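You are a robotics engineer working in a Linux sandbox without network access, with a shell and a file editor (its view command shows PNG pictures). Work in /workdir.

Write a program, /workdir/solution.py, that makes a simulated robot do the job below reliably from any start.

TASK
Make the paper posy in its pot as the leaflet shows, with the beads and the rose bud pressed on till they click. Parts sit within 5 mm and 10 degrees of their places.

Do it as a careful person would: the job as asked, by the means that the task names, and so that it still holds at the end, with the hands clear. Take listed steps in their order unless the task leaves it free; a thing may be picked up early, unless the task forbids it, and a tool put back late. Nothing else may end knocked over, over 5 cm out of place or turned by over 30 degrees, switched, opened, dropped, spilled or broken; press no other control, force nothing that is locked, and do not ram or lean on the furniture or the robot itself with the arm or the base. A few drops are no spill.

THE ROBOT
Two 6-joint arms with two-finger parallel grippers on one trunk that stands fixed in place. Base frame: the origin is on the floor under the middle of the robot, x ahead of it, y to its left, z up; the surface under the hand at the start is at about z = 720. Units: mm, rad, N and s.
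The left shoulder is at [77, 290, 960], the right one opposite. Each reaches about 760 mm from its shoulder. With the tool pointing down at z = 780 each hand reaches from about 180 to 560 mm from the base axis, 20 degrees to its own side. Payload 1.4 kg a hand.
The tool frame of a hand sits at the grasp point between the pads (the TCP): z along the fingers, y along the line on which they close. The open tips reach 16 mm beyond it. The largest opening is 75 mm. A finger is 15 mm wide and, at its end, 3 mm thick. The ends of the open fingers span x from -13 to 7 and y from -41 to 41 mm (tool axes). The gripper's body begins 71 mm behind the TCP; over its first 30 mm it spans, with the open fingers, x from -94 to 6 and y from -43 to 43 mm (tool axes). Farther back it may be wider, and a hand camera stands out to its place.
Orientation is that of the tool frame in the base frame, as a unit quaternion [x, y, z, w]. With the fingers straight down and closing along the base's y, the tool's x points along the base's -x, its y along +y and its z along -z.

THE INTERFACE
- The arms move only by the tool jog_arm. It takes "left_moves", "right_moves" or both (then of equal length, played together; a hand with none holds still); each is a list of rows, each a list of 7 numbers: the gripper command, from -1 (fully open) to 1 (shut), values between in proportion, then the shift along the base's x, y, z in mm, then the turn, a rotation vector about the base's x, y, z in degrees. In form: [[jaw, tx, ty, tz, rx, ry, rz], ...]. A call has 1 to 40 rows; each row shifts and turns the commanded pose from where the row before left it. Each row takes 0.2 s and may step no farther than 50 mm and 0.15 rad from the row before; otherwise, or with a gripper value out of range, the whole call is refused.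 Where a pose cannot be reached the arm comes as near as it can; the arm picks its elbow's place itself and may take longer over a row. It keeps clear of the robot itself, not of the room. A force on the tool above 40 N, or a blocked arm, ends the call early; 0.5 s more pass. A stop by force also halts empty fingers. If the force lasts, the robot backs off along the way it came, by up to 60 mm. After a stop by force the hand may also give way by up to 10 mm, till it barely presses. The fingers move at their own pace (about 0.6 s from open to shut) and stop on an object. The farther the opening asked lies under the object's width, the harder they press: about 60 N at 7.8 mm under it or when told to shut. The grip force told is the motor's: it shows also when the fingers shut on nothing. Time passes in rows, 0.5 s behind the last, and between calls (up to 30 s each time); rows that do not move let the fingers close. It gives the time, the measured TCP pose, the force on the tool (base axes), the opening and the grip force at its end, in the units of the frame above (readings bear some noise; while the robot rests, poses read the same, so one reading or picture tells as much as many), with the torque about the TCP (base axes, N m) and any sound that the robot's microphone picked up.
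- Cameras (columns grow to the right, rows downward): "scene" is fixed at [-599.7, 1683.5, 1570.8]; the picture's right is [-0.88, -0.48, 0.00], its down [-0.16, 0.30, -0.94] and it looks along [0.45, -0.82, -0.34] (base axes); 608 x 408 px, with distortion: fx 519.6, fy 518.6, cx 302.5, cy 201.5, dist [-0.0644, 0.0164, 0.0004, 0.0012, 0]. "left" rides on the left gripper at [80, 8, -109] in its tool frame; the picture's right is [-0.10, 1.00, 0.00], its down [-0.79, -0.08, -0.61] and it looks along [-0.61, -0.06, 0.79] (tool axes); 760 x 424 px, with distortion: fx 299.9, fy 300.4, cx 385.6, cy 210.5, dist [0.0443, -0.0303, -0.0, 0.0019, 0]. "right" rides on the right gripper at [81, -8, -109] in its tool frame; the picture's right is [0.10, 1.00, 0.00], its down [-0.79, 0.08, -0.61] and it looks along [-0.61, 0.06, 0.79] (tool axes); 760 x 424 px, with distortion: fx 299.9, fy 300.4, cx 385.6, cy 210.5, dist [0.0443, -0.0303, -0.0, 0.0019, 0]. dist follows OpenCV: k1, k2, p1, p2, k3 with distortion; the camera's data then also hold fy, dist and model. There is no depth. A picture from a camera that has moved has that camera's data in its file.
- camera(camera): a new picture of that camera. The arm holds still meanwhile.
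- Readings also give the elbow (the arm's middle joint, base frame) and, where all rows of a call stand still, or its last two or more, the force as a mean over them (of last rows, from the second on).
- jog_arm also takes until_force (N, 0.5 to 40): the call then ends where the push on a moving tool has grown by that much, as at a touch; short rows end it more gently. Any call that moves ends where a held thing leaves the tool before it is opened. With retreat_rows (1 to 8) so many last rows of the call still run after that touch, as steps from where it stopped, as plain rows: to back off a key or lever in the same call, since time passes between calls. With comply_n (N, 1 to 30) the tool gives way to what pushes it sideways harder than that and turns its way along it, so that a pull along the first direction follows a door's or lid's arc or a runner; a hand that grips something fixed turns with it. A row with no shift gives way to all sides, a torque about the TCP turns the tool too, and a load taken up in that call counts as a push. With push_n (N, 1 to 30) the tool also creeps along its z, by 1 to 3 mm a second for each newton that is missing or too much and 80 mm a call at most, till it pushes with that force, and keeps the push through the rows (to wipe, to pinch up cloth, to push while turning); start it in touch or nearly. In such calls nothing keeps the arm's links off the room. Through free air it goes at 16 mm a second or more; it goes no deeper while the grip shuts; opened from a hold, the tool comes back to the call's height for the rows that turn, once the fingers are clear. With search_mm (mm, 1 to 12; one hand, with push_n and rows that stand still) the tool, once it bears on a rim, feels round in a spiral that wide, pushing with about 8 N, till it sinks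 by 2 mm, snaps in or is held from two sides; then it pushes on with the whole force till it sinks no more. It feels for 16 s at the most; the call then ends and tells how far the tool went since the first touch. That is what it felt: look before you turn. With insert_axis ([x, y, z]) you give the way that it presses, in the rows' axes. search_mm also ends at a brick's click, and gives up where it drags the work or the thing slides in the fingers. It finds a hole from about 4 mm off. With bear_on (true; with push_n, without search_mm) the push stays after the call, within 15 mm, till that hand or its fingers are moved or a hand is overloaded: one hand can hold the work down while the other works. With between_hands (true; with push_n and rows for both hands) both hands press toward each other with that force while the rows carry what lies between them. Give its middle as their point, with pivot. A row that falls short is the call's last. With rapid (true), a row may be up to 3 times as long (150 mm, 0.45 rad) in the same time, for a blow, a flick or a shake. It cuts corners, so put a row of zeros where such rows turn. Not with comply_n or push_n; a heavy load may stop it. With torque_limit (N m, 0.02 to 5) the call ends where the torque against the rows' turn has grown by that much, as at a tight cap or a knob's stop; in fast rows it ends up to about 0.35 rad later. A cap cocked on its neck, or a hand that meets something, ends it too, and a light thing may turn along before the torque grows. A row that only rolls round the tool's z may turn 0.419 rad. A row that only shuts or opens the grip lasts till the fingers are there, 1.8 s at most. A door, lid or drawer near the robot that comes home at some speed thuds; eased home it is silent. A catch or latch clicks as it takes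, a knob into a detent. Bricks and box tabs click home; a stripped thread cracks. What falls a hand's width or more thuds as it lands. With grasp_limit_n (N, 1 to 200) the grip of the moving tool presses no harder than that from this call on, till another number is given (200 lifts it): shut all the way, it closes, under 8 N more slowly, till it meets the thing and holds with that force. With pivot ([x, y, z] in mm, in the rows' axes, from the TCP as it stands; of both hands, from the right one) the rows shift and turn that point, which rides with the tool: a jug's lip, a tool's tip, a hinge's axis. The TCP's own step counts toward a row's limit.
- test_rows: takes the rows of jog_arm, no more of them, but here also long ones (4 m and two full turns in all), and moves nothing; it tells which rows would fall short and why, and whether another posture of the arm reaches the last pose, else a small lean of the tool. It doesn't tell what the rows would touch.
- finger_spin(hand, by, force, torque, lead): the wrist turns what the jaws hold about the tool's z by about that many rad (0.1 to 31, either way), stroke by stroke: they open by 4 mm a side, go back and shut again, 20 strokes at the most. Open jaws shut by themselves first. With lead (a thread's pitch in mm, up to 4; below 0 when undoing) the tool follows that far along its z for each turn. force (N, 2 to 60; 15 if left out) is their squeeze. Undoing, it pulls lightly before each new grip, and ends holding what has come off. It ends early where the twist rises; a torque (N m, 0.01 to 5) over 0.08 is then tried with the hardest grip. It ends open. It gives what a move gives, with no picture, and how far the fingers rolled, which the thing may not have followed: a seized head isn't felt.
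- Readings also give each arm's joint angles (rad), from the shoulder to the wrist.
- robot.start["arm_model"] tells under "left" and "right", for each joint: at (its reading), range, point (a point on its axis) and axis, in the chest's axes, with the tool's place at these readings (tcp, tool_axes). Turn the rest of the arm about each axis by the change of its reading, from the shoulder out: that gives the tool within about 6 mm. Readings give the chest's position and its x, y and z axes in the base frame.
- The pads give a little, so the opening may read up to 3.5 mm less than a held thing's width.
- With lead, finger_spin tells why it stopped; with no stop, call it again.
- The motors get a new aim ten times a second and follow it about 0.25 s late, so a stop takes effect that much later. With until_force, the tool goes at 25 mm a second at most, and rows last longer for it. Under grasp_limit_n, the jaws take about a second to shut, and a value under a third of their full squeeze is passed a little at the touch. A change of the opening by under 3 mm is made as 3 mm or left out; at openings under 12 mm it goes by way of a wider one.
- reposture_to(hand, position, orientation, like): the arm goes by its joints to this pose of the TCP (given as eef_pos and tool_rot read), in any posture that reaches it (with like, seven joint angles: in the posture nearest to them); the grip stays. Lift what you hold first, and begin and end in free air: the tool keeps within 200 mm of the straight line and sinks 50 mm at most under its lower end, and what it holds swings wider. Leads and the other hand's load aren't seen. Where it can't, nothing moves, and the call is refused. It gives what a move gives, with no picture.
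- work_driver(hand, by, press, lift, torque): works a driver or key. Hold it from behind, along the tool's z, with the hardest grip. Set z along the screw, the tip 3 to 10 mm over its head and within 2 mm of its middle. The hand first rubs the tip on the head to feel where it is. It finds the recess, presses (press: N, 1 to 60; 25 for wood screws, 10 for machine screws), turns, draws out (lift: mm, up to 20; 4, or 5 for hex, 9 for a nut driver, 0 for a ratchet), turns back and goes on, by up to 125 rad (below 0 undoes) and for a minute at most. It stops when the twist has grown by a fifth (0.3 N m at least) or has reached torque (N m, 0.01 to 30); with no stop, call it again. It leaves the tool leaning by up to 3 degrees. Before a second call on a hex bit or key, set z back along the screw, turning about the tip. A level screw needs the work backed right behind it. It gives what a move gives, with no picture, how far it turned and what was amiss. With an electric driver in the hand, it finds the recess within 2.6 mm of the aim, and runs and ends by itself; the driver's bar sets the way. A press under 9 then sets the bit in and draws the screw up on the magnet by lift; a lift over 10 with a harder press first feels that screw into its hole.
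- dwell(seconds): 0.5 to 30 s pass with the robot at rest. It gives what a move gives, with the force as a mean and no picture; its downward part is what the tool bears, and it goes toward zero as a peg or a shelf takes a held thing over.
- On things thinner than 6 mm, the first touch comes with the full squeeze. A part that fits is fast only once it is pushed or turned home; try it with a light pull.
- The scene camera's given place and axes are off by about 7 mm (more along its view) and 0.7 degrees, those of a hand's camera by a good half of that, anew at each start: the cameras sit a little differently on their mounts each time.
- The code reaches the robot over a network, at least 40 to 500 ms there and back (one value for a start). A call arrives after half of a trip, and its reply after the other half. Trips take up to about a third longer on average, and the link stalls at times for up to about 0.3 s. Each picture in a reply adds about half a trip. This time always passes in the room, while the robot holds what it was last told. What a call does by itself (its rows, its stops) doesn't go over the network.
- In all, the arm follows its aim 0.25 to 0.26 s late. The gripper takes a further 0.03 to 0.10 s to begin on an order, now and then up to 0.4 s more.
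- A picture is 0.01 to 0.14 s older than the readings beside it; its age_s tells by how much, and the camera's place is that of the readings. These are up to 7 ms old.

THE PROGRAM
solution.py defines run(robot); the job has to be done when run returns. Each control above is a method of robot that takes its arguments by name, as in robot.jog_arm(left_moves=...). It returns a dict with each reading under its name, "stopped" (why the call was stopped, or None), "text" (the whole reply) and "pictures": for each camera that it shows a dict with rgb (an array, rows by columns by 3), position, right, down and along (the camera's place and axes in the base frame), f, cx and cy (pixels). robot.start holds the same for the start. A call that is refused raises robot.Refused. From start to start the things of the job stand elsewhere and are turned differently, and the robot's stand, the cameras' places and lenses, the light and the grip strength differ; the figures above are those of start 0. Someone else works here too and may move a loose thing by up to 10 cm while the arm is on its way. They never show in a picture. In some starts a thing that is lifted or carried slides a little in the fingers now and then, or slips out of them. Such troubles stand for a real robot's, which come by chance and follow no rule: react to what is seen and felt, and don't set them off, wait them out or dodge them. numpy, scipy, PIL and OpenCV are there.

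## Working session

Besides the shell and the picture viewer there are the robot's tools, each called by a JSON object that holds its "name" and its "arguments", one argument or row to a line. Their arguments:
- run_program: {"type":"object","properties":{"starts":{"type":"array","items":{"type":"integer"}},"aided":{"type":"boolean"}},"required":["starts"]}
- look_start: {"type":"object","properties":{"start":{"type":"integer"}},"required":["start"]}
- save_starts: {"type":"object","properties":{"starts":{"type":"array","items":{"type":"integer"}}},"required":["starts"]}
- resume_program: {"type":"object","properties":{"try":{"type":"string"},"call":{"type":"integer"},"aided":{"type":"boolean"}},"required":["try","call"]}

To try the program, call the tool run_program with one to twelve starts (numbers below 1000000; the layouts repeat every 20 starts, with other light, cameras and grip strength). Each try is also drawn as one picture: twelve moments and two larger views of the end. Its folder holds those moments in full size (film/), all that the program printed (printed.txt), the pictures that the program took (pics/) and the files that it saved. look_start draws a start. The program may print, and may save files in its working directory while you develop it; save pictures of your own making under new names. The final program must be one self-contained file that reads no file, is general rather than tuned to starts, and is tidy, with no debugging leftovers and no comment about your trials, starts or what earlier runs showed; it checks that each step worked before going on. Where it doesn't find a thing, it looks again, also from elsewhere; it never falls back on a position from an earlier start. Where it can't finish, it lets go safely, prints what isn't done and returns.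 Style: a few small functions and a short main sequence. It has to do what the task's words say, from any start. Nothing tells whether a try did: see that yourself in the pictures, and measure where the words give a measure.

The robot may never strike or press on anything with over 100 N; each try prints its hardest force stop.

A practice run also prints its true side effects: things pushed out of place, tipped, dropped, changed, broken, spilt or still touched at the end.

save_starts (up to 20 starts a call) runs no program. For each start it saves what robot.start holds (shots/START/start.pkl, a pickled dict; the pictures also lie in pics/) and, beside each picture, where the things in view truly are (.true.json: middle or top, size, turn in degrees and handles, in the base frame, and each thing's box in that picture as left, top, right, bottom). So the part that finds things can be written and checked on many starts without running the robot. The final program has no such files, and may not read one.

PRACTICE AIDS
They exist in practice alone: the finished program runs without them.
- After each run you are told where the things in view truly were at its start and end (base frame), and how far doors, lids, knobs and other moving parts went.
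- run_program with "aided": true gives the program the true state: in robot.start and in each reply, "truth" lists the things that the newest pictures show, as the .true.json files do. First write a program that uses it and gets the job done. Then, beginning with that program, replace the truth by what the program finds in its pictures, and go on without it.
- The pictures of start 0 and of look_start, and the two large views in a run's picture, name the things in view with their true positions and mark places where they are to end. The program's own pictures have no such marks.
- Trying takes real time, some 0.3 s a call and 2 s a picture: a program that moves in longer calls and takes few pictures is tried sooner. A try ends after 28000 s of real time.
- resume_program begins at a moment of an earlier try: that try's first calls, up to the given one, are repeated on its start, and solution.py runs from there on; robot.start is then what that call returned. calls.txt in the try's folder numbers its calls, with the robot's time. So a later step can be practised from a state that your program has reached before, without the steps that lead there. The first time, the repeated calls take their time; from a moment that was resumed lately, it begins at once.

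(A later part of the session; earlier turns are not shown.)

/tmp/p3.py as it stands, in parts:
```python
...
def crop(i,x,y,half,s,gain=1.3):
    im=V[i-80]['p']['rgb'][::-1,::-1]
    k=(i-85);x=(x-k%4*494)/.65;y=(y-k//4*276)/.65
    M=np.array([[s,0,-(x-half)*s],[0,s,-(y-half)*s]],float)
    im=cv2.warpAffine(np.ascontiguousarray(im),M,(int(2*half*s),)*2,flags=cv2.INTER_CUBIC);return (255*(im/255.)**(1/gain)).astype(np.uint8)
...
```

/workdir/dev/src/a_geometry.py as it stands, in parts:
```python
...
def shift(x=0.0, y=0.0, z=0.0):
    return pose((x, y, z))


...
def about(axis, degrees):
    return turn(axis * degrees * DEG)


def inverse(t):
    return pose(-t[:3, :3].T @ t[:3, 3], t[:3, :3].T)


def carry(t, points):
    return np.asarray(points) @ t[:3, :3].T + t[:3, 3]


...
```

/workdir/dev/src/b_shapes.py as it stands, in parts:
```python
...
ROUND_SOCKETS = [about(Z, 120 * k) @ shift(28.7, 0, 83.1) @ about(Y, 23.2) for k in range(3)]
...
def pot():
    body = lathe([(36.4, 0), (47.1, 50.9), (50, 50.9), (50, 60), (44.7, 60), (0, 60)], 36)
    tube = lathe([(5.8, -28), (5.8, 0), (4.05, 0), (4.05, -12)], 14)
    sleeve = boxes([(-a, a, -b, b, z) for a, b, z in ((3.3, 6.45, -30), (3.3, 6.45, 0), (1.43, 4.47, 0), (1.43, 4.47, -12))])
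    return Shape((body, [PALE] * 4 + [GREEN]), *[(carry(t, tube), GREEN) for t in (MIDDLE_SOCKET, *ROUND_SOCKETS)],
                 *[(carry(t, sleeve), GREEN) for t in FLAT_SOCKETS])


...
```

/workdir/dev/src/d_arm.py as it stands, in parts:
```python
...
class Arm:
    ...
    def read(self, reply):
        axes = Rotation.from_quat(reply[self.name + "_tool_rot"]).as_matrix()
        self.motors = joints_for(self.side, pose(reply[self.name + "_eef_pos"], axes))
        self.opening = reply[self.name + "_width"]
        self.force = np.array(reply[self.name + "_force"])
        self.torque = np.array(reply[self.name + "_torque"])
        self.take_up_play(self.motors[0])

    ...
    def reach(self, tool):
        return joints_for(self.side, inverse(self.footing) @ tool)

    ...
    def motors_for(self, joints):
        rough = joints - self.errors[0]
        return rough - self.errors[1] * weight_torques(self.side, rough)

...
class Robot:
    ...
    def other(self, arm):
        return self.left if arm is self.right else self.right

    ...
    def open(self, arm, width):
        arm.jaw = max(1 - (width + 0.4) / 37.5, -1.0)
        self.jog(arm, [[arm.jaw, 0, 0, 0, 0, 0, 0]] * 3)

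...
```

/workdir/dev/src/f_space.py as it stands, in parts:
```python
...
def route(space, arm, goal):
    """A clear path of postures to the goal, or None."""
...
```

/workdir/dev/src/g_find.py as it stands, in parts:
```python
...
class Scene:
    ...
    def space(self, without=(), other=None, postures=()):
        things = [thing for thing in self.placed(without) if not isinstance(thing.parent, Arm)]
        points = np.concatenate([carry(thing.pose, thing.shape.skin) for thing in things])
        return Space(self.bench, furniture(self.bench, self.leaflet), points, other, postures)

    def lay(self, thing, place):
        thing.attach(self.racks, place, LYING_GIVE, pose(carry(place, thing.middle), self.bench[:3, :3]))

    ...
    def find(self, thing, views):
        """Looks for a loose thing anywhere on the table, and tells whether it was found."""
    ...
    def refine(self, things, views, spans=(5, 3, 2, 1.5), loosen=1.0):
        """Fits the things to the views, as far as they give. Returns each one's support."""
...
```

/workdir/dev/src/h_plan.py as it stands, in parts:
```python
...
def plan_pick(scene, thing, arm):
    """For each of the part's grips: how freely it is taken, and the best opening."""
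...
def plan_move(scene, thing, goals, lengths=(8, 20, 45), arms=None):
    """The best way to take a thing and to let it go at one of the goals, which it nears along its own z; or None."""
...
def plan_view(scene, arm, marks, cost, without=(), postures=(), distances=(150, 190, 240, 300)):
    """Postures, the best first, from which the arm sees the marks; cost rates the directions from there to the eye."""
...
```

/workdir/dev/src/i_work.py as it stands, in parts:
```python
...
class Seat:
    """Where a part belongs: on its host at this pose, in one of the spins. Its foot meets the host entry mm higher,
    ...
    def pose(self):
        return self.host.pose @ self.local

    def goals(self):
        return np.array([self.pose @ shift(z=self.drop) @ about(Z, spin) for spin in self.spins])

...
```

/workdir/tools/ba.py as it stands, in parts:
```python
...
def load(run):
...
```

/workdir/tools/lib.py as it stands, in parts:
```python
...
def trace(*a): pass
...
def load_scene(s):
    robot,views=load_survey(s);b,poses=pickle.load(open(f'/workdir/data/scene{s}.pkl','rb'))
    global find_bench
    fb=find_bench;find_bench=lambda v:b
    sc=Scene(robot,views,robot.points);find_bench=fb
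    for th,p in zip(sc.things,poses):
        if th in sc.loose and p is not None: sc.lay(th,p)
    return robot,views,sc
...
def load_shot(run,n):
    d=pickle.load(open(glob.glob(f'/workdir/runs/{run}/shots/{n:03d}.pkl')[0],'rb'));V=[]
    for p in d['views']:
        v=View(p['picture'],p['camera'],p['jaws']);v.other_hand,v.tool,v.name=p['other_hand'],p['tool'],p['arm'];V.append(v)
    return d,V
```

```bash
cd /workdir && cat dev/src/i_work.py dev/debug.py dev/e8.py tools/lib.py tools/show.py tools/plancheck.py
```

```text
# ---------------------------------------------------------------- taking and setting down

HELD_GIVE = (1.2, 0.3, 1.2, 1, 4, 1)
POT_WEIGHT = 7


def park(scene, arm):
    if abs(arm.joints - home(arm)).max() > 0.1:
        go(scene, arm, home(arm))


def go(scene, arm, goal):
    path = route(scene.space(other=scene.robot.other(arm)), arm, goal) if arm.slack(goal) > 0 else None
    if path is None:
        raise Trouble(f"there is no clear way for the {arm.name} arm")
    arm.bias = arm.bias * (0.5 if arm.push.any() else 0)
    scene.robot.follow(arm, path, rest=2)


def move_to_view(scene, arm, options):
    space = scene.space(other=scene.robot.other(arm))
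    for joints in options[:12]:
        path = route(space, arm, joints)
        if path is not None:
            arm.bias = np.zeros(6)
            return scene.robot.follow(arm, path, rest=2)
    raise Trouble("there is no place to look from")


def overlook(scene, point, views):
    """A view of a point on the table from high up, by a free hand and from another side than these views."""
    taken = np.array([unit(view.eye - point) for view in views if view.holds(view.project(point))] + [-Z])

    def cost(directions):
        return 4 * np.maximum((directions @ taken.T).max(1) - 0.75, 0) / 0.25 + 2 * abs(directions[:, 2] - 0.85)

    free = [arm for arm in scene.robot.arms if arm.held is None]
    arm = min(free, key=lambda arm: np.linalg.norm(foot_of(arm.side)[:3, 3] - point))
    park(scene, scene.robot.other(arm))
    scene.robot.open(arm, 75)
    options = plan_view(scene, arm, [point + 10 * Z], cost, distances=(260, 320, 400))
    move_to_view(scene, arm, options[arm.tool_at(options)[:, 2, 3] > scene.bench[2, 3] + 140])
    return scene.robot.look(arm)


def seek(scene, thing, views=()):
    """Looks for a thing from new places: round where it last was, then all over the table."""
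    views, last = list(views), [] if thing.pose is None else [carry(inverse(scene.bench), thing.centre)[:2]] * 3
    likely = list(scene.spots(thing, views, 2)) if views else []
    new = []
    for spot in last + likely + LOOKOUTS + LOOKOUTS:
        try:
            new.append(overlook(scene, carry(scene.bench, [*spot, 0]), new))
        except Trouble:
            continue
        if len(views + new) > 1 and scene.find(thing, views + new):
            return
    raise Trouble(f"the {thing.name} isn't to be found")


LOOKOUTS = [(70, -300), (-130, -300), (70, 0), (70, 250), (-130, 220), (-130, -40), (190, -310), (190, 300)]


def take(scene, thing, plan):
    """Grips the thing after a close look at it, and lifts it."""
    robot, arm, grip, up = scene.robot, plan.arm, GRIPS[thing.shape], scene.bench[:3, 2]
    park(scene, robot.other(arm))
    robot.open(arm, plan.opening)
    go(scene, arm, arm.reach(pose(up * LIFT) @ thing.pose @ plan.hold))
    before, view = thing.pose, robot.look(arm)
    support, = scene.refine([thing], [view], (7, 4, 2, 1.5))
    note("seen", thing.name, support, twist_between(before, thing.pose) / [1, 1, 1, DEG, DEG, DEG])
    shot("seen", scene, [view], [thing], thing.centre)
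    if support < 0.2:
        thing.local = inverse(thing.parent.pose) @ before
        seek(scene, thing)
        return False
    tool = thing.pose @ plan.hold
    robot.settle(arm, pose(up * 14) @ tool, 1.5)
    miss = robot.settle(arm, tool, 0.9)
    robot.shut(arm, grip.force)
    note("gripped", miss, arm.opening, twist_between(tool, arm.tool)[:3])
    if abs(arm.opening - grip.width + 1.5) > 3.5 or arm.opening < 0.2 * grip.width:
        raise Trouble(f"the fingers missed the {thing.name}")
    off = (carry(inverse(arm.tool), carry(tool, 12 * Z)) - 12 * Z) * [1, 0, 1]
    arm.held = thing.attach(arm, arm.tool @ pose(off) @ inverse(plan.hold), HELD_GIVE, arm.tool @ shift(z=10))
    arm.push = up * POT_WEIGHT * (thing is scene.pot)
    robot.settle(arm, pose(up * LIFT) @ arm.tool, 4)
    before, view = thing.local, robot.look(arm)
    support, = scene.refine([thing], [view], (7, 4, 2, 1.5))
    note("lifted", support, arm.opening, twist_between(before, thing.local) / [1, 1, 1, DEG, DEG, DEG])
    shot("lifted", scene, [view], [thing], carry(arm.tool, 15 * Z))
    return True


def let_go(scene, arm, way, length):
    """Opens the fingers a little and draws them off along the way."""
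    robot, thing = scene.robot, arm.held
    arm.held = None
    robot.open(arm, min(GRIPS[thing.shape].width + 6, 75))
    robot.follow(arm, straight(arm, arm.tool, pose(way * length) @ arm.tool), rest=2)


def set_down(scene, arm, goal):
    robot, thing, up = scene.robot, arm.held, scene.bench[:3, 2]
    tool = goal @ inverse(thing.local)
    go(scene, arm, arm.reach(pose(up * LIFT) @ tool))
    robot.settle(arm, pose(up * 5) @ tool, 2)
    if arm.push.any():
        robot.follow(arm, straight(arm, arm.tool, tool, 2))
        arm.push, arm.bias = np.zeros(3), np.zeros(6)
    robot.settle(arm, tool, 1.5, tries=2)
    scene.lay(thing, goal)
    let_go(scene, arm, up, LIFT)
    before, view = thing.pose, robot.look(arm)
    support, = scene.refine([thing], [view], (7, 4, 2, 1.5))
    note("set down", support, twist_between(before, thing.pose) / [1, 1, 1, DEG, DEG, DEG])
    shot("down", scene, [view], [thing], thing.centre)


# ---------------------------------------------------------------- fitting

class Seat:
    """Where a part belongs: on its host at this pose, in one of the spins. Its foot meets the host entry mm higher,
    and it is let go drop mm higher."""

    def __init__(self, host, local, entry, drop=0.0, spins=ANY_TURN, clicks=False):
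        self.host, self.local, self.entry, self.drop, self.spins, self.clicks = host, local, entry, drop, spins, clicks

    @property
    def pose(self):
        return self.host.pose @ self.local

    def goals(self):
        return np.array([self.pose @ shift(z=self.drop) @ about(Z, spin) for spin in self.spins])

    def offset(self, thing):
        """How far the thing's foot is beside and above the seat, and by how many degrees it leans."""
        within = inverse(self.pose) @ thing.pose
        return np.linalg.norm(within[:2, 3]), within[2, 3], angle_between(within[:3, 2], Z)


def watch(scene, arm, thing, seat, postures):
    """Brings the other hand's camera to where it sees the part meet its host from the side."""
    other, axis = scene.robot.other(arm), seat.pose[:3, 2]
    mouth = carry(seat.pose, seat.entry * Z)
    own = unit(np.cross(axis, (arm.tool @ arm.mount)[:3, 3] - mouth))

    def cost(directions):
        return 4 * abs(directions @ axis - 0.3) + 1.5 * (1 - abs(directions @ own))

    scene.robot.open(other, 75)
    move_to_view(scene, other, plan_view(scene, other, [mouth + axis, mouth + 6 * axis], cost, [seat.host], postures))


def measure(scene, thing, seat, label, loosen=1.0):
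    views = [scene.robot.look(arm) for arm in scene.robot.arms]
    things = list(dict.fromkeys([scene.pot, seat.host, *[t for t in scene.placed() if t.parent is seat.host is not scene.pot], thing]))
    supports = scene.refine(things, views, loosen=loosen)
    note(label, np.round(supports, 2), (inverse(seat.pose) @ thing.pose)[:3, 3] - seat.entry * Z, "lean", seat.offset(thing)[2],
         "host", twist_between(seat.host.hinge, seat.host.local) / [1, 1, 1, DEG, DEG, DEG])
    shot(label, scene, views, things, carry(seat.pose, seat.entry * Z))
    return supports[-1]


def fit_on(scene, thing, seat, plan):
    """Brings the held part to its seat, feeds it in and lets go."""
    robot, arm = scene.robot, plan.arm
    spin = inverse(seat.pose @ shift(z=seat.drop)) @ plan.goal

    def tool_for(height):
        return seat.pose @ shift(z=height) @ spin @ inverse(thing.local)

    def hover(height, tolerance):
        return robot.settle(arm, tool_for(height), tolerance, thing.local[:3, 3], np.diag([1, 1, 0.3]) @ seat.pose[:3, :3].T)

    go(scene, arm, arm.reach(tool_for(seat.entry + 22)))
    hover(seat.entry + 8, 2)
    watch(scene, arm, thing, seat, arm.reach(np.array([tool_for(seat.drop), tool_for(seat.drop + 45)])))
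    inside = max(seat.entry - 5, seat.drop)
    for attempt in range(5):
        measure(scene, thing, seat, "above")
        hover(seat.entry + 2.5, 0.6)
        measure(scene, thing, seat, "near")
        note("hover", hover(seat.entry + 1.5, 0.45))
        robot.follow(arm, straight(arm, arm.tool, tool_for(inside), 2))
        note("by readings", (inverse(seat.pose) @ thing.pose)[:3, 3] - seat.entry * Z, arm.force)
        measure(scene, thing, seat, "fed")
        aside, height, lean = seat.offset(thing)
        if height < seat.entry - 2 and aside < 2:
            break
        hover(seat.entry + 6, 2)
    else:
        raise Trouble(f"the {thing.name} doesn't go in")
    robot.settle(arm, tool_for(seat.drop), 1.0, thing.local[:3, 3], seat.pose[:3, 2][None], 3)
    note("down", (inverse(seat.pose) @ thing.pose)[:3, 3], arm.force)
    if seat.clicks:
        press(scene, arm, -seat.pose[:3, 2])
    elif seat.host is scene.pot:
        robot.follow(arm, straight(arm, arm.tool, pose(-8 * seat.pose[:3, 2]) @ arm.tool, 2))
        note("bottom", (inverse(seat.pose) @ thing.pose)[:3, 3], arm.force)
        robot.follow(arm, [arm.joints])
    measure(scene, thing, seat, "home")
    top = carry(inverse(seat.pose), carry(arm.tool, 15 * Z))[2] - seat.offset(thing)[1]
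    thing.attach(seat.host, seat.pose @ spin, (0.6, 0.6, 4, 3, 3, 6))
    let_go(scene, arm, seat.pose[:3, 2], max(thing.height - top + 14, 30))
    measure(scene, thing, seat, "released")
    thing.give = np.array([0.3, 0.3, 0.3, 1.5 * DEG, 1.5 * DEG, 1 * DEG])


def press(scene, arm, way):
    """Pushes harder and harder till it clicks."""
    robot, clicks, joints, start = scene.robot, scene.robot.clicks, arm.joints, arm.tool
    for force in range(4, 33, 4):
        arm.push = way * force
        robot.follow(arm, [joints], rest=2)
        note("press", force, arm.force, twist_between(start, arm.tool) / [1, 1, 1, DEG, DEG, DEG], robot.clicks - clicks)
        if robot.clicks > clicks:
            break
    arm.push = np.zeros(3)
    robot.follow(arm, [joints], rest=2)
    return robot.clicks > clicks


# ---- development only
import pickle, time, os, traceback
from PIL import Image
LOG = open("log.txt", "w")
TRACE, COUNT, T0 = [], [0, 0.0], time.time()
np.set_printoptions(precision=2, suppress=True, linewidth=200)
def note(*a):
    print("%4d" % COUNT[1], *[np.round(x, 2) if isinstance(x, (float, np.floating)) else x for x in a], file=LOG, flush=True)
def heard(reply):
    COUNT[1] = reply["t"]
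    extra = [l for l in reply["text"].split("\n") if l.strip() and not l.startswith(("t:", "left_", "right_", "chest", "left joints allow", "right joints allow"))]
    if extra or reply["stopped"]:
        note("  HEARD", reply["stopped"], extra)
def trace(arm, goal):
    TRACE.append(dict(t=COUNT[1], arm=arm.name, goal=np.array(goal), order=arm.order.copy(), motors=arm.motors.copy(), joints=arm.joints, play=arm.play,
                      heading=arm.heading.copy(), bias=arm.bias.copy(), force=arm.force, torque=arm.torque, push=arm.push.copy(), opening=arm.opening))
def packed(view):
    return dict(arm=view.arm.name, picture=view.picture, posture=view.posture, camera=view.camera, tool=view.tool, jaws=view.jaws, other_hand=view.other_hand)
def shot(label, scene, views, things, centre):
    os.makedirs("shots", exist_ok=True)
    COUNT[0] += 1
    pickle.dump(dict(label=label, views=[packed(v) for v in views], which=[scene.things.index(t) for t in things], centre=centre,
                     poses=[t.pose for t in scene.things], bench=scene.bench, leaflet=scene.leaflet, t=COUNT[1]),
                open("shots/%03d.pkl" % COUNT[0], "wb"))
    note("     shot", COUNT[0])
SOCKET_DEPTH = 24
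def fit_best(scene, pairs):
    plans = [(plan_move(scene, t, s.goals()), t, s) for t, s in pairs]
    plan, thing, seat = max([p for p in plans if p[0]], key=lambda p: p[0].merit)
    note("=====", thing.name, plan.arm.name, plan.merit, "tilt", angle_between(plan.hold[:3, 2], -Z))
    if not take(scene, thing, plan):
        return fit_best(scene, pairs)
    fit_on(scene, thing, seat, plan)
    return thing, seat

def move_pot(scene, spot, yaw):
    b = carry(inverse(scene.bench), [*spot, 715])
    goals = np.array([scene.bench @ shift(b[0], b[1], 0) @ about(Z, yaw + 120 * k) for k in range(3)])
    plan = plan_move(scene, scene.pot, goals, SET_DOWN)
    note("===== pot", plan.arm.name, plan.merit)
    if not take(scene, scene.pot, plan):
        return move_pot(scene, spot, yaw)
    set_down(scene, plan.arm, plan.goal)

def job(link):
    robot = Robot(link)
    views = survey(robot)
    scene = Scene(robot, views, calibrate(robot, views))
    for thing in scene.loose:
        scene.find(thing, views)
    spot = (385, -130) if scene.bench[0, 3] > 510 else (400, 0)
    radial = np.degrees(np.arctan2(spot[1] + 300, spot[0] - 60))
    move_pot(scene, spot, radial)
    seats = [Seat(scene.pot, t @ shift(z=-SOCKET_DEPTH), SOCKET_DEPTH, spins=(0, 180)) for t in FLAT_SOCKETS]
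    fit_best(scene, [(scene.leaves[2], s) for s in seats])
    seats = [Seat(scene.pot, t @ shift(z=-SOCKET_DEPTH), SOCKET_DEPTH) for t in ROUND_SOCKETS]
    stem, _ = fit_best(scene, [(scene.stems[0], s) for s in seats])
    fit_best(scene, [(f, Seat(stem, shift(z=75), 14, 3)) for f in scene.flowers if f.pose is not None])
    fit_best(scene, [(f, Seat(stem, shift(z=80), 9, 0, clicks=True)) for f in scene.beads if f.pose is not None])

def run(link):
    try:
        job(link)
    except Exception:
        note(traceback.format_exc())
    pickle.dump(TRACE, open("trace.pkl", "wb"))
    note("real time", time.time() - T0)
import glob,pickle,time,sys,os
for _f in sorted(glob.glob('/workdir/dev/src/*.py')): exec(compile(open(_f).read(),_f,'exec'))
np.set_printoptions(precision=2,suppress=True,linewidth=200)
from PIL import Image
def note(*a): print(*[np.round(x,2) if isinstance(x,(float,np.floating)) else x for x in a])
def sheet(ims,cols,out='/workdir/view/a.png'):
    h=max(i.shape[0] for i in ims);w=max(i.shape[1] for i in ims);S=np.zeros((h*((len(ims)+cols-1)//cols),w*cols,3),np.uint8)
    for k,i in enumerate(ims): S[k//cols*h:k//cols*h+i.shape[0],k%cols*w:k%cols*w+i.shape[1]]=i
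    Image.fromarray(S).save(out)
def overlay(view,things,c,mm=40,size=480,gain=1.4,screens=()):
    half=max(10,int(mm*300/max(view.depth(np.array(c,float)),40)));s=size/2/half
    x0,y0=np.round(view.project(np.array(c,float))-half).astype(int)
    M=np.array([[s,0,-x0*s+(s-1)/2],[0,s,-y0*s+(s-1)/2]],float)
    im=cv2.warpAffine(np.uint8(view.raw),M,(size,size),flags=cv2.INTER_CUBIC);im=(255*(im/255.)**(1/gain)).astype(np.uint8)
    for k,(shape,T) in enumerate(things):
        cs=carry(T,shape.corners);o=Outline(shape,cs,view,screens,spacing=max(1.2,5/s))
        for p in o.pixels(cs)@M[:,:2].T+M[:,2]: cv2.circle(im,tuple(np.round(p*16).astype(int)),11,[(0,255,255),(255,0,255)][k%2],-1,cv2.LINE_AA,4)
    return np.ascontiguousarray(im[::-1,::-1])
class _L: pass
def trace(*a): pass
def load_survey(s,fresh=False):
    d=pickle.load(open(sorted(glob.glob(f'/workdir/runs/*_start{s}/survey.pkl'))[0],'rb'))
    link=_L();link.start=d['start'];robot=Robot(link);views=[]
    for p in d['views']:
        v=View(p['picture'],p['camera'],p['jaws']);v.arm,v.posture,v.tool,v.picture=getattr(robot,p['arm']),p['posture'],p['tool'],p['picture'];views.append(v)
    f=f'/workdir/data/sv{s}.pkl'
    if fresh or not os.path.exists(f):
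        pts=calibrate(robot,views);pickle.dump(([a.errors for a in robot.arms],[(v.camera,v.tool,v.jaws) for v in views],pts),open(f,'wb'))
    e,c,robot.points=pickle.load(open(f,'rb'))
    for a,x in zip(robot.arms,e): a.errors=x;a.motors=a.motors_for(home(a))
    for v,x in zip(views,c): v.camera,v.tool,v.jaws=x
    return robot,views
def truth(s):
    import json
    th={}
    for c in ['scene','left','right']:
        for t in json.load(open(f'/workdir/shots/{s%20}/pics/000_{c}.true.json'))['things']: th[(t['name'],tuple(t['centre']))]=t
    return list(th.values())
SV=[0,1,2,3,4,5,6,7,8,9,10,13]
def load_scene(s):
    robot,views=load_survey(s);b,poses=pickle.load(open(f'/workdir/data/scene{s}.pkl','rb'))
    global find_bench
    fb=find_bench;find_bench=lambda v:b
    sc=Scene(robot,views,robot.points);find_bench=fb
    for th,p in zip(sc.things,poses):
        if th in sc.loose and p is not None: sc.lay(th,p)
    return robot,views,sc
def mosaic(views,frame,xs,ys):
    pts=carry(frame,grid_of(xs,ys,[0.])[:,:,0]);L=[]
    for v in views:
        px=v.project(pts);a=v.sample(np.dstack([v.rgb,v.free]).astype(np.float32),px);ok=(a[...,3]>.9)&v.holds(px)&(v.depth(pts)>60)
        L.append(np.where(ok[...,None],a[...,:3],np.nan))
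    import warnings;warnings.simplefilter('ignore')
    return np.uint8(np.clip(np.nan_to_num(np.nanmedian(L,0)),0,255))
def heard(*a): pass
def shot(*a): pass
SHAPES=[RACKS]+[s for s,_ in RACKED]+[POT,LARGE_CUP,MIDDLE_CUP,SMALL_CUP,BUD,CALYX]+[FLOWER]*3+[BEAD]*3
def load_shot(run,n):
    d=pickle.load(open(glob.glob(f'/workdir/runs/{run}/shots/{n:03d}.pkl')[0],'rb'));V=[]
    for p in d['views']:
        v=View(p['picture'],p['camera'],p['jaws']);v.other_hand,v.tool,v.name=p['other_hand'],p['tool'],p['arm'];V.append(v)
    return d,V
# usage: show.py run shots(comma) [mm] [size] [marks 0/1] [cols]
exec(open('/workdir/tools/lib.py').read())
A=sys.argv;mm=float(A[3]) if len(A)>3 else 35;size=int(A[4]) if len(A)>4 else 330;marks=int(A[5]) if len(A)>5 else 1;ims=[]
for n in map(int,A[2].split(',')):
    d,V=load_shot(A[1],n)
    for v in V:
        c=np.array(d['centre']);half=max(10,int(mm*300/max(v.depth(c),40)));s=size/2/half;x0,y0=np.round(v.project(c)-half).astype(int)
        M=np.array([[s,0,-x0*s+(s-1)/2],[0,s,-y0*s+(s-1)/2]],float)
        im=cv2.warpAffine(np.uint8(v.raw),M,(size,size),flags=cv2.INTER_CUBIC);im=(255*(im/255.)**(1/1.4)).astype(np.uint8)
        for j,k in enumerate(d['which'][::-1] if marks else []):
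            cs=carry(d['poses'][k],SHAPES[k].corners);o=Outline(SHAPES[k],cs,v,[SHAPES[i].triangles(d['poses'][i]) for i in d['which'] if i!=k],spacing=max(1.2,6/s))
            if len(o.edges):
                for p in o.pixels(cs)@M[:,:2].T+M[:,2]: cv2.circle(im,tuple(np.round(p*16).astype(int)),9,(0,255,255) if j==0 else (255,0,255),-1,cv2.LINE_AA,4)
        im=np.ascontiguousarray(im[::-1,::-1]);cv2.putText(im,f"{n} {d['label']} {v.name[0]}",(3,14),0,.5,(255,255,0),1);ims.append(im)
sheet(ims,int(A[6]) if len(A)>6 else 4)
exec(open('/workdir/tools/lib.py').read())
note=lambda *a:0
def spins(seat,angles): return np.array([seat@about(Z,a) for a in angles])
def desc(p,th):
    if p is None: return 'NONE'
    g=GRIPS[th.shape];k=np.argmin([abs(t-p.hold).max() for t in g.tools]);return f'{p.arm.name[0]}{p.merit:.0f}/{g.tilts[k]}'
def steps(sc):
    P=sc.pot
    for l,s in zip(sc.leaves,FLAT_SOCKETS): yield l,P,lambda s=s:P.pose@s@shift(z=-24),(0,180),0
    for l,s in zip(sc.stems,ROUND_SOCKETS): yield l,P,lambda s=s:P.pose@s@shift(z=-24),ANY_TURN,0
    for l,s in zip(sc.flowers,sc.stems): yield l,s,lambda s=s:s.pose@shift(z=75),range(0,360,60),3
    for l,s in zip(sc.beads,sc.stems): yield l,s,lambda s=s:s.pose@shift(z=80),ANY_TURN,0
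    yield sc.long_stem,P,lambda:P.pose@MIDDLE_SOCKET@shift(z=-24),ANY_TURN,0
    L=sc.long_stem
    for l,z,d in zip((sc.calyx,*sc.cups,sc.bud),(102,105.5,109.5,113.5,117.5),(6,8,13,11,9)): yield l,L,lambda z=z:L.pose@shift(z=z),ANY_TURN,d
if __name__=='__main__':
  for a in sys.argv[1:]:
    s,x,y,yaw=map(int,a.split(','))
    robot,views,sc=load_scene(s);t=time.time()
    b=carry(inverse(sc.bench),[x,y,715]);sc.lay(sc.pot,sc.bench@shift(b[0],b[1],0)@about(Z,yaw));out=[]
    for th,host,seat,ang,drop in steps(sc):
        if th.pose is None: out.append('?');continue
        p=plan_move(sc,th,spins(seat()@shift(z=drop),ang));out.append(th.name[:2]+':'+desc(p,th));th.attach(host,seat())
    print(a,round(time.time()-t),' '.join(out),flush=True)
```

View /workdir/start0/pics/000_scene.png

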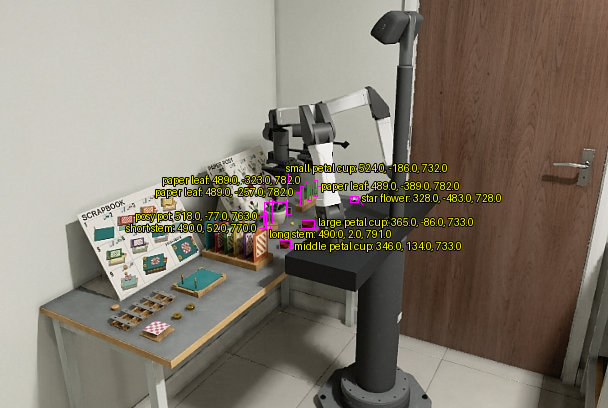

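```bash
cd /workdir && cat runs/014_start0/log.txt | cut -c1-220 && ls runs/014_start0 runs/014_start0/film view
```

```text
  99 calibrated 506 2236 0.22 [0.02 0.02 0.02 0.01 0.02 0.01]
  99 bench [ 486.24 -119.34  713.1 ] [-0.21  0.64  0.42] 0.36
  99 pot [515. -74.] 0.47
  99 large cup [360. -83.] 0.68
  99 middle cup [339. 137.] 0.64
  99 small cup [ 520. -182.] 0.73
  99 bud [ 414. -404.] 0.86
  99 calyx [608. 184.] 0.62
  99 star flower [ 356. -329.] 0.53
  99 star flower [ 475. -461.] 0.51
  99 star flower [ 327. -481.] 0.47
  99 bead [ 332. -173.] 0.84
  99 bead [ 378. -195.] 0.86
  99 bead [434. -77.] 0.86
  99 ===== pot right 15.5
 126 seen pot 0.52 [-0.78 -0.4   0.25 -0.   -0.   -0.18]
 126      shot 1
 136 gripped 0.68 10.8 [-0.11 -1.13 -0.19]
 140 lifted 0.48 10.8 [-0.32  0.9  -0.08 -0.51 -0.46  0.17]
 140      shot 2
 160 set down 0.5 [ 0.67  1.29  0.66 -0.01 -0.   -0.47]
 160      shot 3
 160 ===== leaf right 16.24 tilt 0.0
 169 seen leaf 0.66 [ 0.11 -0.25 -0.07  0.63 -0.28  0.78]
 169      shot 4
 178 gripped 0.42 1.6 [ 0.49 -0.11 -0.98]
 181 lifted 0.43 1.6 [ 0.04  0.08 -0.08  0.07  0.07 -0.63]
 181      shot 5
 202 above [0.48 0.47] [ 0.14 -1.09  9.05] lean 0.85 host [  1.42   1.27 -42.18   0.     0.    41.22]
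 202      shot 6
 205 near [0.48 0.47] [-0.1   0.25  2.43] lean 0.1 host [  1.37   1.45 -42.3    0.     0.    41.25]
 205      shot 7
 210 hover 0.39
 212 by readings [-3.67 -1.41 -1.19] [-6.5 -7.   8.2]
 212 fed [0.48 0.46] [-2.47 -0.13  0.23] lean 0.75 host [  2.22   2.89 -42.38   0.     0.    40.6 ]
 212      shot 8
 214 above [0.48 0.46] [-1.72 -0.75  5.51] lean 0.39 host [  2.34   2.6  -42.21   0.     0.    40.6 ]
 214      shot 9
 220 near [0.47 0.45] [0.12 0.44 2.1 ] lean 0.04 host [  2.41   2.76 -42.01   0.     0.    40.52]
 220      shot 10
 228 hover 1.16
 230 by readings [-1.65  0.58 -0.39] [-6.8 -7.9  8.5]
 230 fed [0.48 0.47] [-1.85  0.95  0.29] lean 0.27 host [  2.38   3.06 -42.4    0.     0.    40.58]
 230      shot 11
 232 above [0.48 0.45] [-0.9   0.37  5.01] lean 0.2 host [  2.23   3.1  -42.16   0.     0.    40.53]
 232      shot 12
 237 near [0.48 0.45] [-0.35 -0.03  2.53] lean 0.17 host [  2.42   2.98 -42.14   0.     0.    40.55]
 237      shot 13
 241 hover 0.42
 243 by readings [ 0.04  0.19 -5.15] [-1.5 -0.5  0. ]
 243 fed [0.48 0.5 ] [ 0.36  0.13 -5.04] lean 0.22 host [  2.61   3.16 -42.04   0.     0.    40.59]
 243      shot 14
 248 down [-0.14 -0.68  1.83] [-3.4 -3.3  6.7]
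 250 bottom [-1.74 -2.6  -0.3 ] [-9.5 -9.1 11.4]
 251 home [0.46 0.5 ] [ -0.48  -0.61 -21.75] lean 0.85 host [  3.42   5.67 -42.24   0.     0.    40.18]
 251      shot 15
 258 released [0.46 0.51] [ -0.2    0.11 -22.13] lean 1.58 host [  4.02   5.03 -42.13   0.     0.    40.14]
 258      shot 16
 258 ===== stem left 16.24 tilt 0.0
 273 seen stem 0.71 [-0.21 -0.12 -0.05  0.07 -0.08  0.02]
 273      shot 17
 281 gripped 0.78 2.8 [-0.36 -0.79 -0.06]
 284 lifted 0.7 2.8 [-1.51 -0.12  0.26  0.18 -0.74  0.  ]
 284      shot 18
 307 above [0.47 0.69] [ 0.84 -2.79  7.35] lean 1.24 host [  3.28   3.77 -41.9    0.     0.    39.96]
 307      shot 19
 313 near [0.47 0.67] [0.36 0.12 2.12] lean 0.1 host [  3.59   3.81 -41.71   0.     0.    40.02]
 313      shot 20
 316 hover 0.34
 318 by readings [ 0.57  0.09 -3.67] [-0.6  1.2 -0.2]
 318 fed [0.47 0.69] [ 0.31  0.09 -3.62] lean 0.31 host [  3.49   3.82 -41.75   0.     0.    39.99]
 318      shot 21
 323 down [ 0.05 -0.12  1.6 ] [-1.6  0.1  1.8]
 325 bottom [ 0.03 -0.31  1.04] [-4.3  2.2  7.4]
 326 home [0.47 0.59] [  0.2   -0.08 -21.91] lean 0.11 host [  3.79   3.8  -41.76   0.     0.    40.03]
 326      shot 22
 332 released [0.47 0.66] [ -0.26  -0.18 -21.93] lean 1.74 host [  3.6    3.64 -41.7    0.     0.    39.94]
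 332      shot 23
 332 ===== star flower right 16.24 tilt 0.0
 346 seen star flower 0.57 [ 0.48  0.02  0.06 -0.   -0.   -0.07]
 346      shot 24
 358 gripped 0.17 34.7 [-0.63 -0.6  -0.51]
 358 Traceback (most recent call last):
  File "solution.py", line 1566, in run
    job(link)
    ~~~^^^^^^
  File "solution.py", line 1561, in job
    fit_best(scene, [(f, Seat(stem, shift(z=75), 14, 3)) for f in scene.flowers if f.pose is not None])
    ~~~~~~~~^^^^^^^^^^^^^^^^^^^^^^^^^^^^^^^^^^^^^^^^^^^^^^^^^^^^^^^^^^^^^^^^^^^^^^^^^^^^^^^^^^^^^^^^^^^
  File "solution.py", line 1534, in fit_best
    if not take(scene, thing, plan):
           ~~~~^^^^^^^^^^^^^^^^^^^^
  File "solution.py", line 1363, in take
    raise Trouble(f"the fingers missed the {thing.name}")
<run_path>.Trouble: the fingers missed the star flower

 358 real time 302.75
runs/014_start0:
calls.txt
film
film.png
log.txt
pics
printed.txt
shots
solution.py
trace.pkl

runs/014_start0/film:
00_0s.png
01_20s.png
02_44s.png
03_66s.png
04_91s.png
05_129s.png
06_155s.png
07_191s.png
08_226s.png
09_265s.png
10_313s.png
11_359s.png

view:
a.png
all_left0.png
all_left1.png
all_right0.png
all_right1.png
all_scene0.png
all_scene1.png
b.png
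```

```bash
cd /workdir && tail -8 runs/014_start0/calls.txt | cut -c1-200; ls runs/014_start0/pics | tail -5; wc -l runs/014_start0/calls.txt; nproc; free -m
```

```text
180 346.7 s jog_arm
181 346.9 s camera
182 349.4 s jog_arm
183 350.6 s jog_arm
184 352.1 s jog_arm
185 353.3 s jog_arm
186 354.4 s jog_arm
187 358.6 s jog_arm
207_right.png
208_left.json
208_left.png
212_right.json
212_right.png
187 runs/014_start0/calls.txt
2
               total        used        free      shared  buff/cache   available
Mem:            3984         358        3552          13         296        3626
Swap:              0           0           0
```

View /workdir/runs/014_start0/film.png

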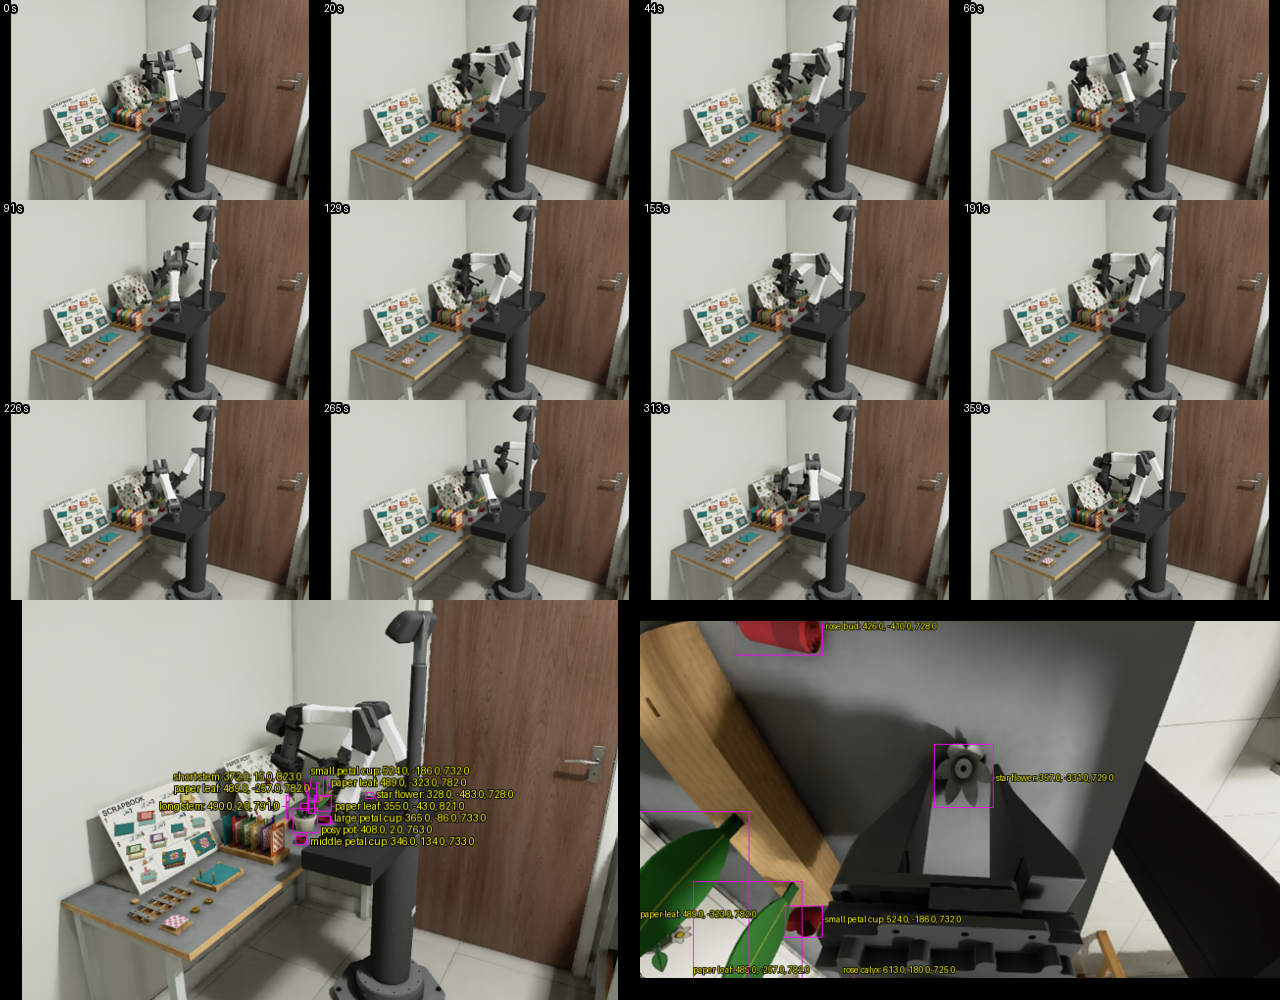

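```bash
cd /workdir && ls runs/014_start0/pics | grep -c png; grep -c camera runs/014_start0/calls.txt; python3 -c "
from PIL import Image
im=Image.open('runs/014_start0/film.png');print(im.size)
im.crop((880,700,1060,860)).resize((900,800),Image.BICUBIC).point(lambda v:int(255*(v/255)**.7)).save('view/a.png')"; ls -la --time-style=full-iso runs/014_start0/shots | awk '{print $7,$9}' | tr '\n' ' '
```

```text
65
62
(1280, 1000)
  18:23:55.566416052 . 18:24:28.186417428 .. 18:20:34.559758819 001.pkl 18:20:43.529714285 002.pkl 18:20:58.631249347 003.pkl 18:21:03.134511538 004.pkl 18:21:10.868873860 005.pkl 18:21:32.918410036 006.pkl 18:21:37.672871331 007.pkl 18:21:45.500886460 008.pkl 18:21:49.709079640 009.pkl 18:21:55.812306986 010.pkl 18:22:05.865763037 011.pkl 18:22:09.427661474 012.pkl 18:22:14.565507329 013.pkl 18:22:21.509552106 014.pkl 18:22:30.194407418 015.pkl 18:22:36.152084579 016.pkl 18:22:43.900414331 017.pkl 18:22:51.600876669 018.pkl 18:23:13.707868641 019.pkl 18:23:19.905871054 020.pkl 18:23:25.930414802 021.pkl 18:23:38.969512989 022.pkl 18:23:45.909591403 023.pkl 18:23:55.571198994 024.pkl 
```

View /workdir/view/a.png

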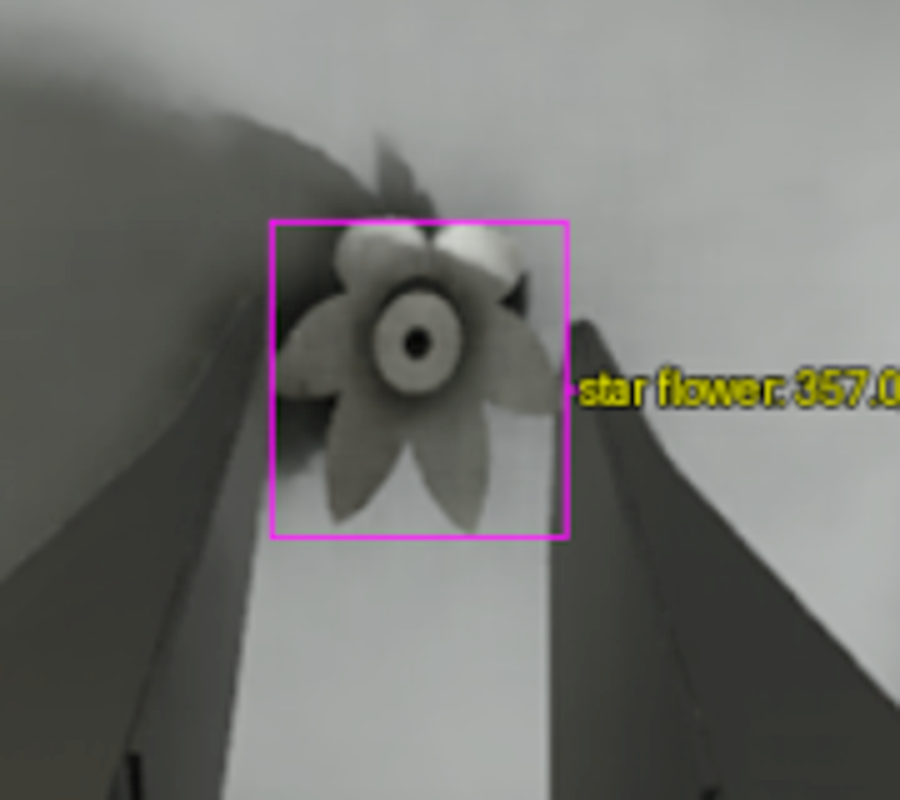

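```bash
cd /workdir
cat runs/014_start2/log.txt | sed -n 15,40p | cut -c1-200
cat > /tmp/p1.py <<'E'
exec(open('/workdir/tools/lib.py').read())
import cProfile,pstats,resource
robot,views,sc=load_scene(0)
print('mem',resource.getrusage(0).ru_maxrss/1e3)
b=carry(inverse(sc.bench),[400,0,715]);sc.lay(sc.pot,sc.bench@shift(b[0],b[1],0)@about(Z,41))
def T(name,f):
    t=time.time();r=f();print(name,round(time.time()-t,2));return r
seat=Seat(sc.pot,ROUND_SOCKETS[0]@shift(z=-22),22)
T('skins',lambda:sc.space())
T('space',lambda:sc.space())
p=T('plan stem',lambda:plan_move(sc,sc.stems[0],seat.goals()))
T('plan cup',lambda:plan_move(sc,sc.cups[0],Seat(sc.pot,shift(z=170),22).goals()))
T('plan pot',lambda:plan_pick(sc,sc.pot,robot.right))
arm=p.arm;other=robot.other(arm)
T('route',lambda:route(sc.space(other=other),arm,arm.reach(pose(Z*42)@sc.stems[0].pose@p.hold)))
arm.motors=arm.motors_for(arm.reach(p.goal@shift(z=30)@p.hold))
m=carry(seat.pose,22*Z)
o=T('view',lambda:plan_view(sc,other,[m,m+6*Z],lambda d:abs(d[:,2]-.3),[sc.pot]))
T('route',lambda:route(sc.space(other=arm),other,o[0]))
d,V=load_shot('014_start0',20)
T('View',lambda:load_shot('014_start0',20))
for t,p in zip(sc.things,d['poses']):
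    if p is not None: t.local=inverse(t.parent.pose)@p if t.parent else p
th=[sc.things[k] for k in d['which']]
sc.lay(sc.pot,sc.pot.pose)
pr=cProfile.Profile();pr.enable()
print(T('refine',lambda:sc.refine(th,V)))
pr.disable();pstats.Stats(pr).sort_stats('tottime').print_stats(8)
pr=cProfile.Profile();pr.enable()
for t in sc.loose: T('find',lambda:sc.find(t,views))
pr.disable();pstats.Stats(pr).sort_stats('tottime').print_stats(10)
print('mem',resource.getrusage(0).ru_maxrss/1e3)
E
export OMP_NUM_THREADS=1 OPENBLAS_NUM_THREADS=1; python3 /tmp/p1.py 2>&1 | cut -c1-150 | grep -v '^$'
```

```text
  94 ===== pot right 15.58
 125 seen pot 0.47 [-0.08  0.51  0.33  0.    0.    0.07]
 125      shot 1
 132 gripped 0.45 10.8 [-0.4  -0.13  0.32]
 135 lifted 0.4 10.8 [ 0.17  0.17 -0.1   0.03 -0.04  0.22]
 135      shot 2
 150 set down 0.47 [ 1.46  0.68  0.88 -0.   -0.   -0.55]
 150      shot 3
 150 ===== leaf right 13.87 tilt 25.0
 158 seen leaf 0.49 [ 0.52 -0.66 -0.03  0.94 -0.08  0.29]
 158      shot 4
 168 gripped 0.64 1.0 [ 0.36 -0.47  4.51]
 171 lifted 0.34 1.0 [-0.89  0.12 -0.55  0.   -0.85 -0.03]
 171      shot 5
 191 above [0.41 0.08] [-0.91  4.23  9.19] lean 2.95 host [  1.7    0.68 -41.74   0.     0.   147.24]
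 191      shot 6
 193 near [0.41 0.08] [-0.18  0.56  3.76] lean 0.57 host [  1.7    0.62 -41.82   0.     0.   147.29]
 193      shot 7
 200 hover 0.18
 202 by readings [ 0.86 -2.14 -4.06] [-1.9  0.2  1.3]
 202 fed [0.41 0.08] [ 0.85 -2.02 -4.39] lean 0.49 host [  1.83   0.61 -41.82   0.     0.   147.18]
 202      shot 8
 204 above [0.42 0.08] [-0.32 -0.86  5.34] lean 0.24 host [  1.92   0.61 -41.76   0.     0.   147.22]
 204      shot 9
 206 near [0.42 0.08] [-0.7   0.15  2.74] lean 0.32 host [  1.85   0.86 -41.95   0.     0.   147.19]
 206      shot 10
mem 405.124
skins 0.18
space 0.0
plan stem 0.42
plan cup 0.59
plan pot 0.3
route 0.03
view 0.83
route 1.08
View 0.04
refine 0.35
[np.float64(0.4666712856835571), np.float64(0.6648969381573832)]
         54542 function calls (54308 primitive calls) in 0.354 seconds
   Ordered by: internal time
   List reduced from 183 to 8 due to restriction <8>
   ncalls  tottime  percall  cumtime  percall filename:lineno(function)
       32    0.140    0.004    0.200    0.006 /workdir/dev/src/c_vision.py:77(cast)
       48    0.054    0.001    0.054    0.001 {method 'argmax' of 'numpy.ndarray' objects}
       64    0.029    0.000    0.029    0.000 {split}
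      384    0.022    0.000    0.036    0.000 /workdir/dev/src/c_vision.py:44(project)
      748    0.015    0.000    0.015    0.000 {method 'reduce' of 'numpy.ufunc' objects}
      240    0.009    0.000    0.009    0.000 {remap}
      368    0.008    0.000    0.008    0.000 /workdir/dev/src/c_vision.py:135(points)
       16    0.004    0.000    0.058    0.004 /workdir/dev/src/c_vision.py:141(profile)
pot [515. -73.] 0.48
find 1.57
large cup [361. -83.] 0.65
find 0.5
middle cup [340. 137.] 0.65
find 0.82
small cup [ 521. -182.] 0.74
find 0.8
bud [ 414. -403.] 0.84
find 1.27
calyx [609. 184.] 0.62
find 0.36
star flower [ 356. -329.] 0.52
find 0.64
star flower [ 476. -461.] 0.51
find 0.65
star flower [ 327. -480.] 0.46
find 0.65
bead [ 332. -173.] 0.83
find 0.25
bead [ 379. -195.] 0.86
find 0.25
bead [435. -77.] 0.86
find 0.25
         2124155 function calls (2106348 primitive calls) in 8.023 seconds
   Ordered by: internal time
   List reduced from 282 to 10 due to restriction <10>
   ncalls  tottime  percall  cumtime  percall filename:lineno(function)
     3636    1.523    0.000    1.523    0.000 {split}
    28148    1.426    0.000    1.426    0.000 {method 'reduce' of 'numpy.ufunc' objects}
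    16504    1.012    0.000    1.590    0.000 /workdir/dev/src/c_vision.py:44(project)
     1395    0.636    0.000    1.159    0.001 /workdir/dev/src/c_vision.py:77(cast)
     2238    0.289    0.000    0.289    0.000 {method 'argmax' of 'numpy.ndarray' objects}
    13173    0.256    0.000    0.256    0.000 {remap}
       12    0.140    0.012    2.671    0.223 /workdir/dev/src/g_find.py:32(level_map)
mem 519.84
```

```bash
cd /workdir && cat > /tmp/p2.py <<'E'
exec(open('/workdir/tools/lib.py').read())
T=pickle.load(open('runs/014_start2/trace.pkl','rb'))
for r in T:
    if 155<r['t']<175: print(round(r['t'],1),r['arm'],'err',(r['joints']-r['goal'])*1000,'ord-mot',(r['order']-r['motors'])*1000,'F',r['force'],r['opening'],'q',r['motors'])
E
python3 /tmp/p2.py; python3 tools/show.py 014_start2 4,5,6 70 400 1 4
```

```text
158.5 right err [-1.62 -7.49  3.85 -1.21 -5.51 -4.37] ord-mot [-0.78 11.87  0.55 -2.23  8.72  1.17] F [0.5 0.2 0.2] 20.9 q [-0.06  0.86  1.25  0.93  2.01 -1.61]
160.8 right err [ 0.42 -5.23  9.56 -7.77  3.17 -1.43] ord-mot [-2.82  9.61 -5.16  4.31 -6.43 -1.77] F [ 0.1  1.  -0.9] 20.9 q [-0.06  0.9   1.3   0.84  2.   -1.62]
162.3 right err [ 0.52 -3.57  3.61  2.98  3.63  0.98] ord-mot [-3.82  7.95  0.79 -6.53 -6.91  2.22] F [-1.5 -0.1  0.9] 20.9 q [-0.06  0.93  1.31  0.81  2.   -1.62]
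163.4 right err [ 0.12  0.09 -3.51  0.5   0.17 -0.03] ord-mot [-2.62  5.03 -1.61 -4.57 -4.14 -3.24] F [-3.4  0.1  0.5] 20.9 q [-0.06  0.93  1.3   0.81  2.   -1.62]
164.5 right err [-0.17  0.98  3.55 -5.98 -1.13  0.08] ord-mot [-2.36  3.33  0.83  1.8  -2.86 -3.14] F [1.5 0.  1.1] 20.9 q [-0.07  0.93  1.31  0.8   2.   -1.62]
165.6 right err [-0.17 -0.48 -0.26  3.36  0.46 -1.21] ord-mot [-1.51 -3.43 -4.87  0.8   2.16 -2.19] F [ 2.  -0.2 -0.1] 20.9 q [-0.06  0.93  1.3   0.81  2.   -1.62]
171.3 right err [-0.31  3.71 -0.74  0.12  0.26 -0.44] ord-mot [-0.44 -7.61 -4.39  4.04  2.37 -0.77] F [ 0.8  0.5 -1.8] 1.0 q [-0.06  0.86  1.24  0.93  2.   -1.62]
```

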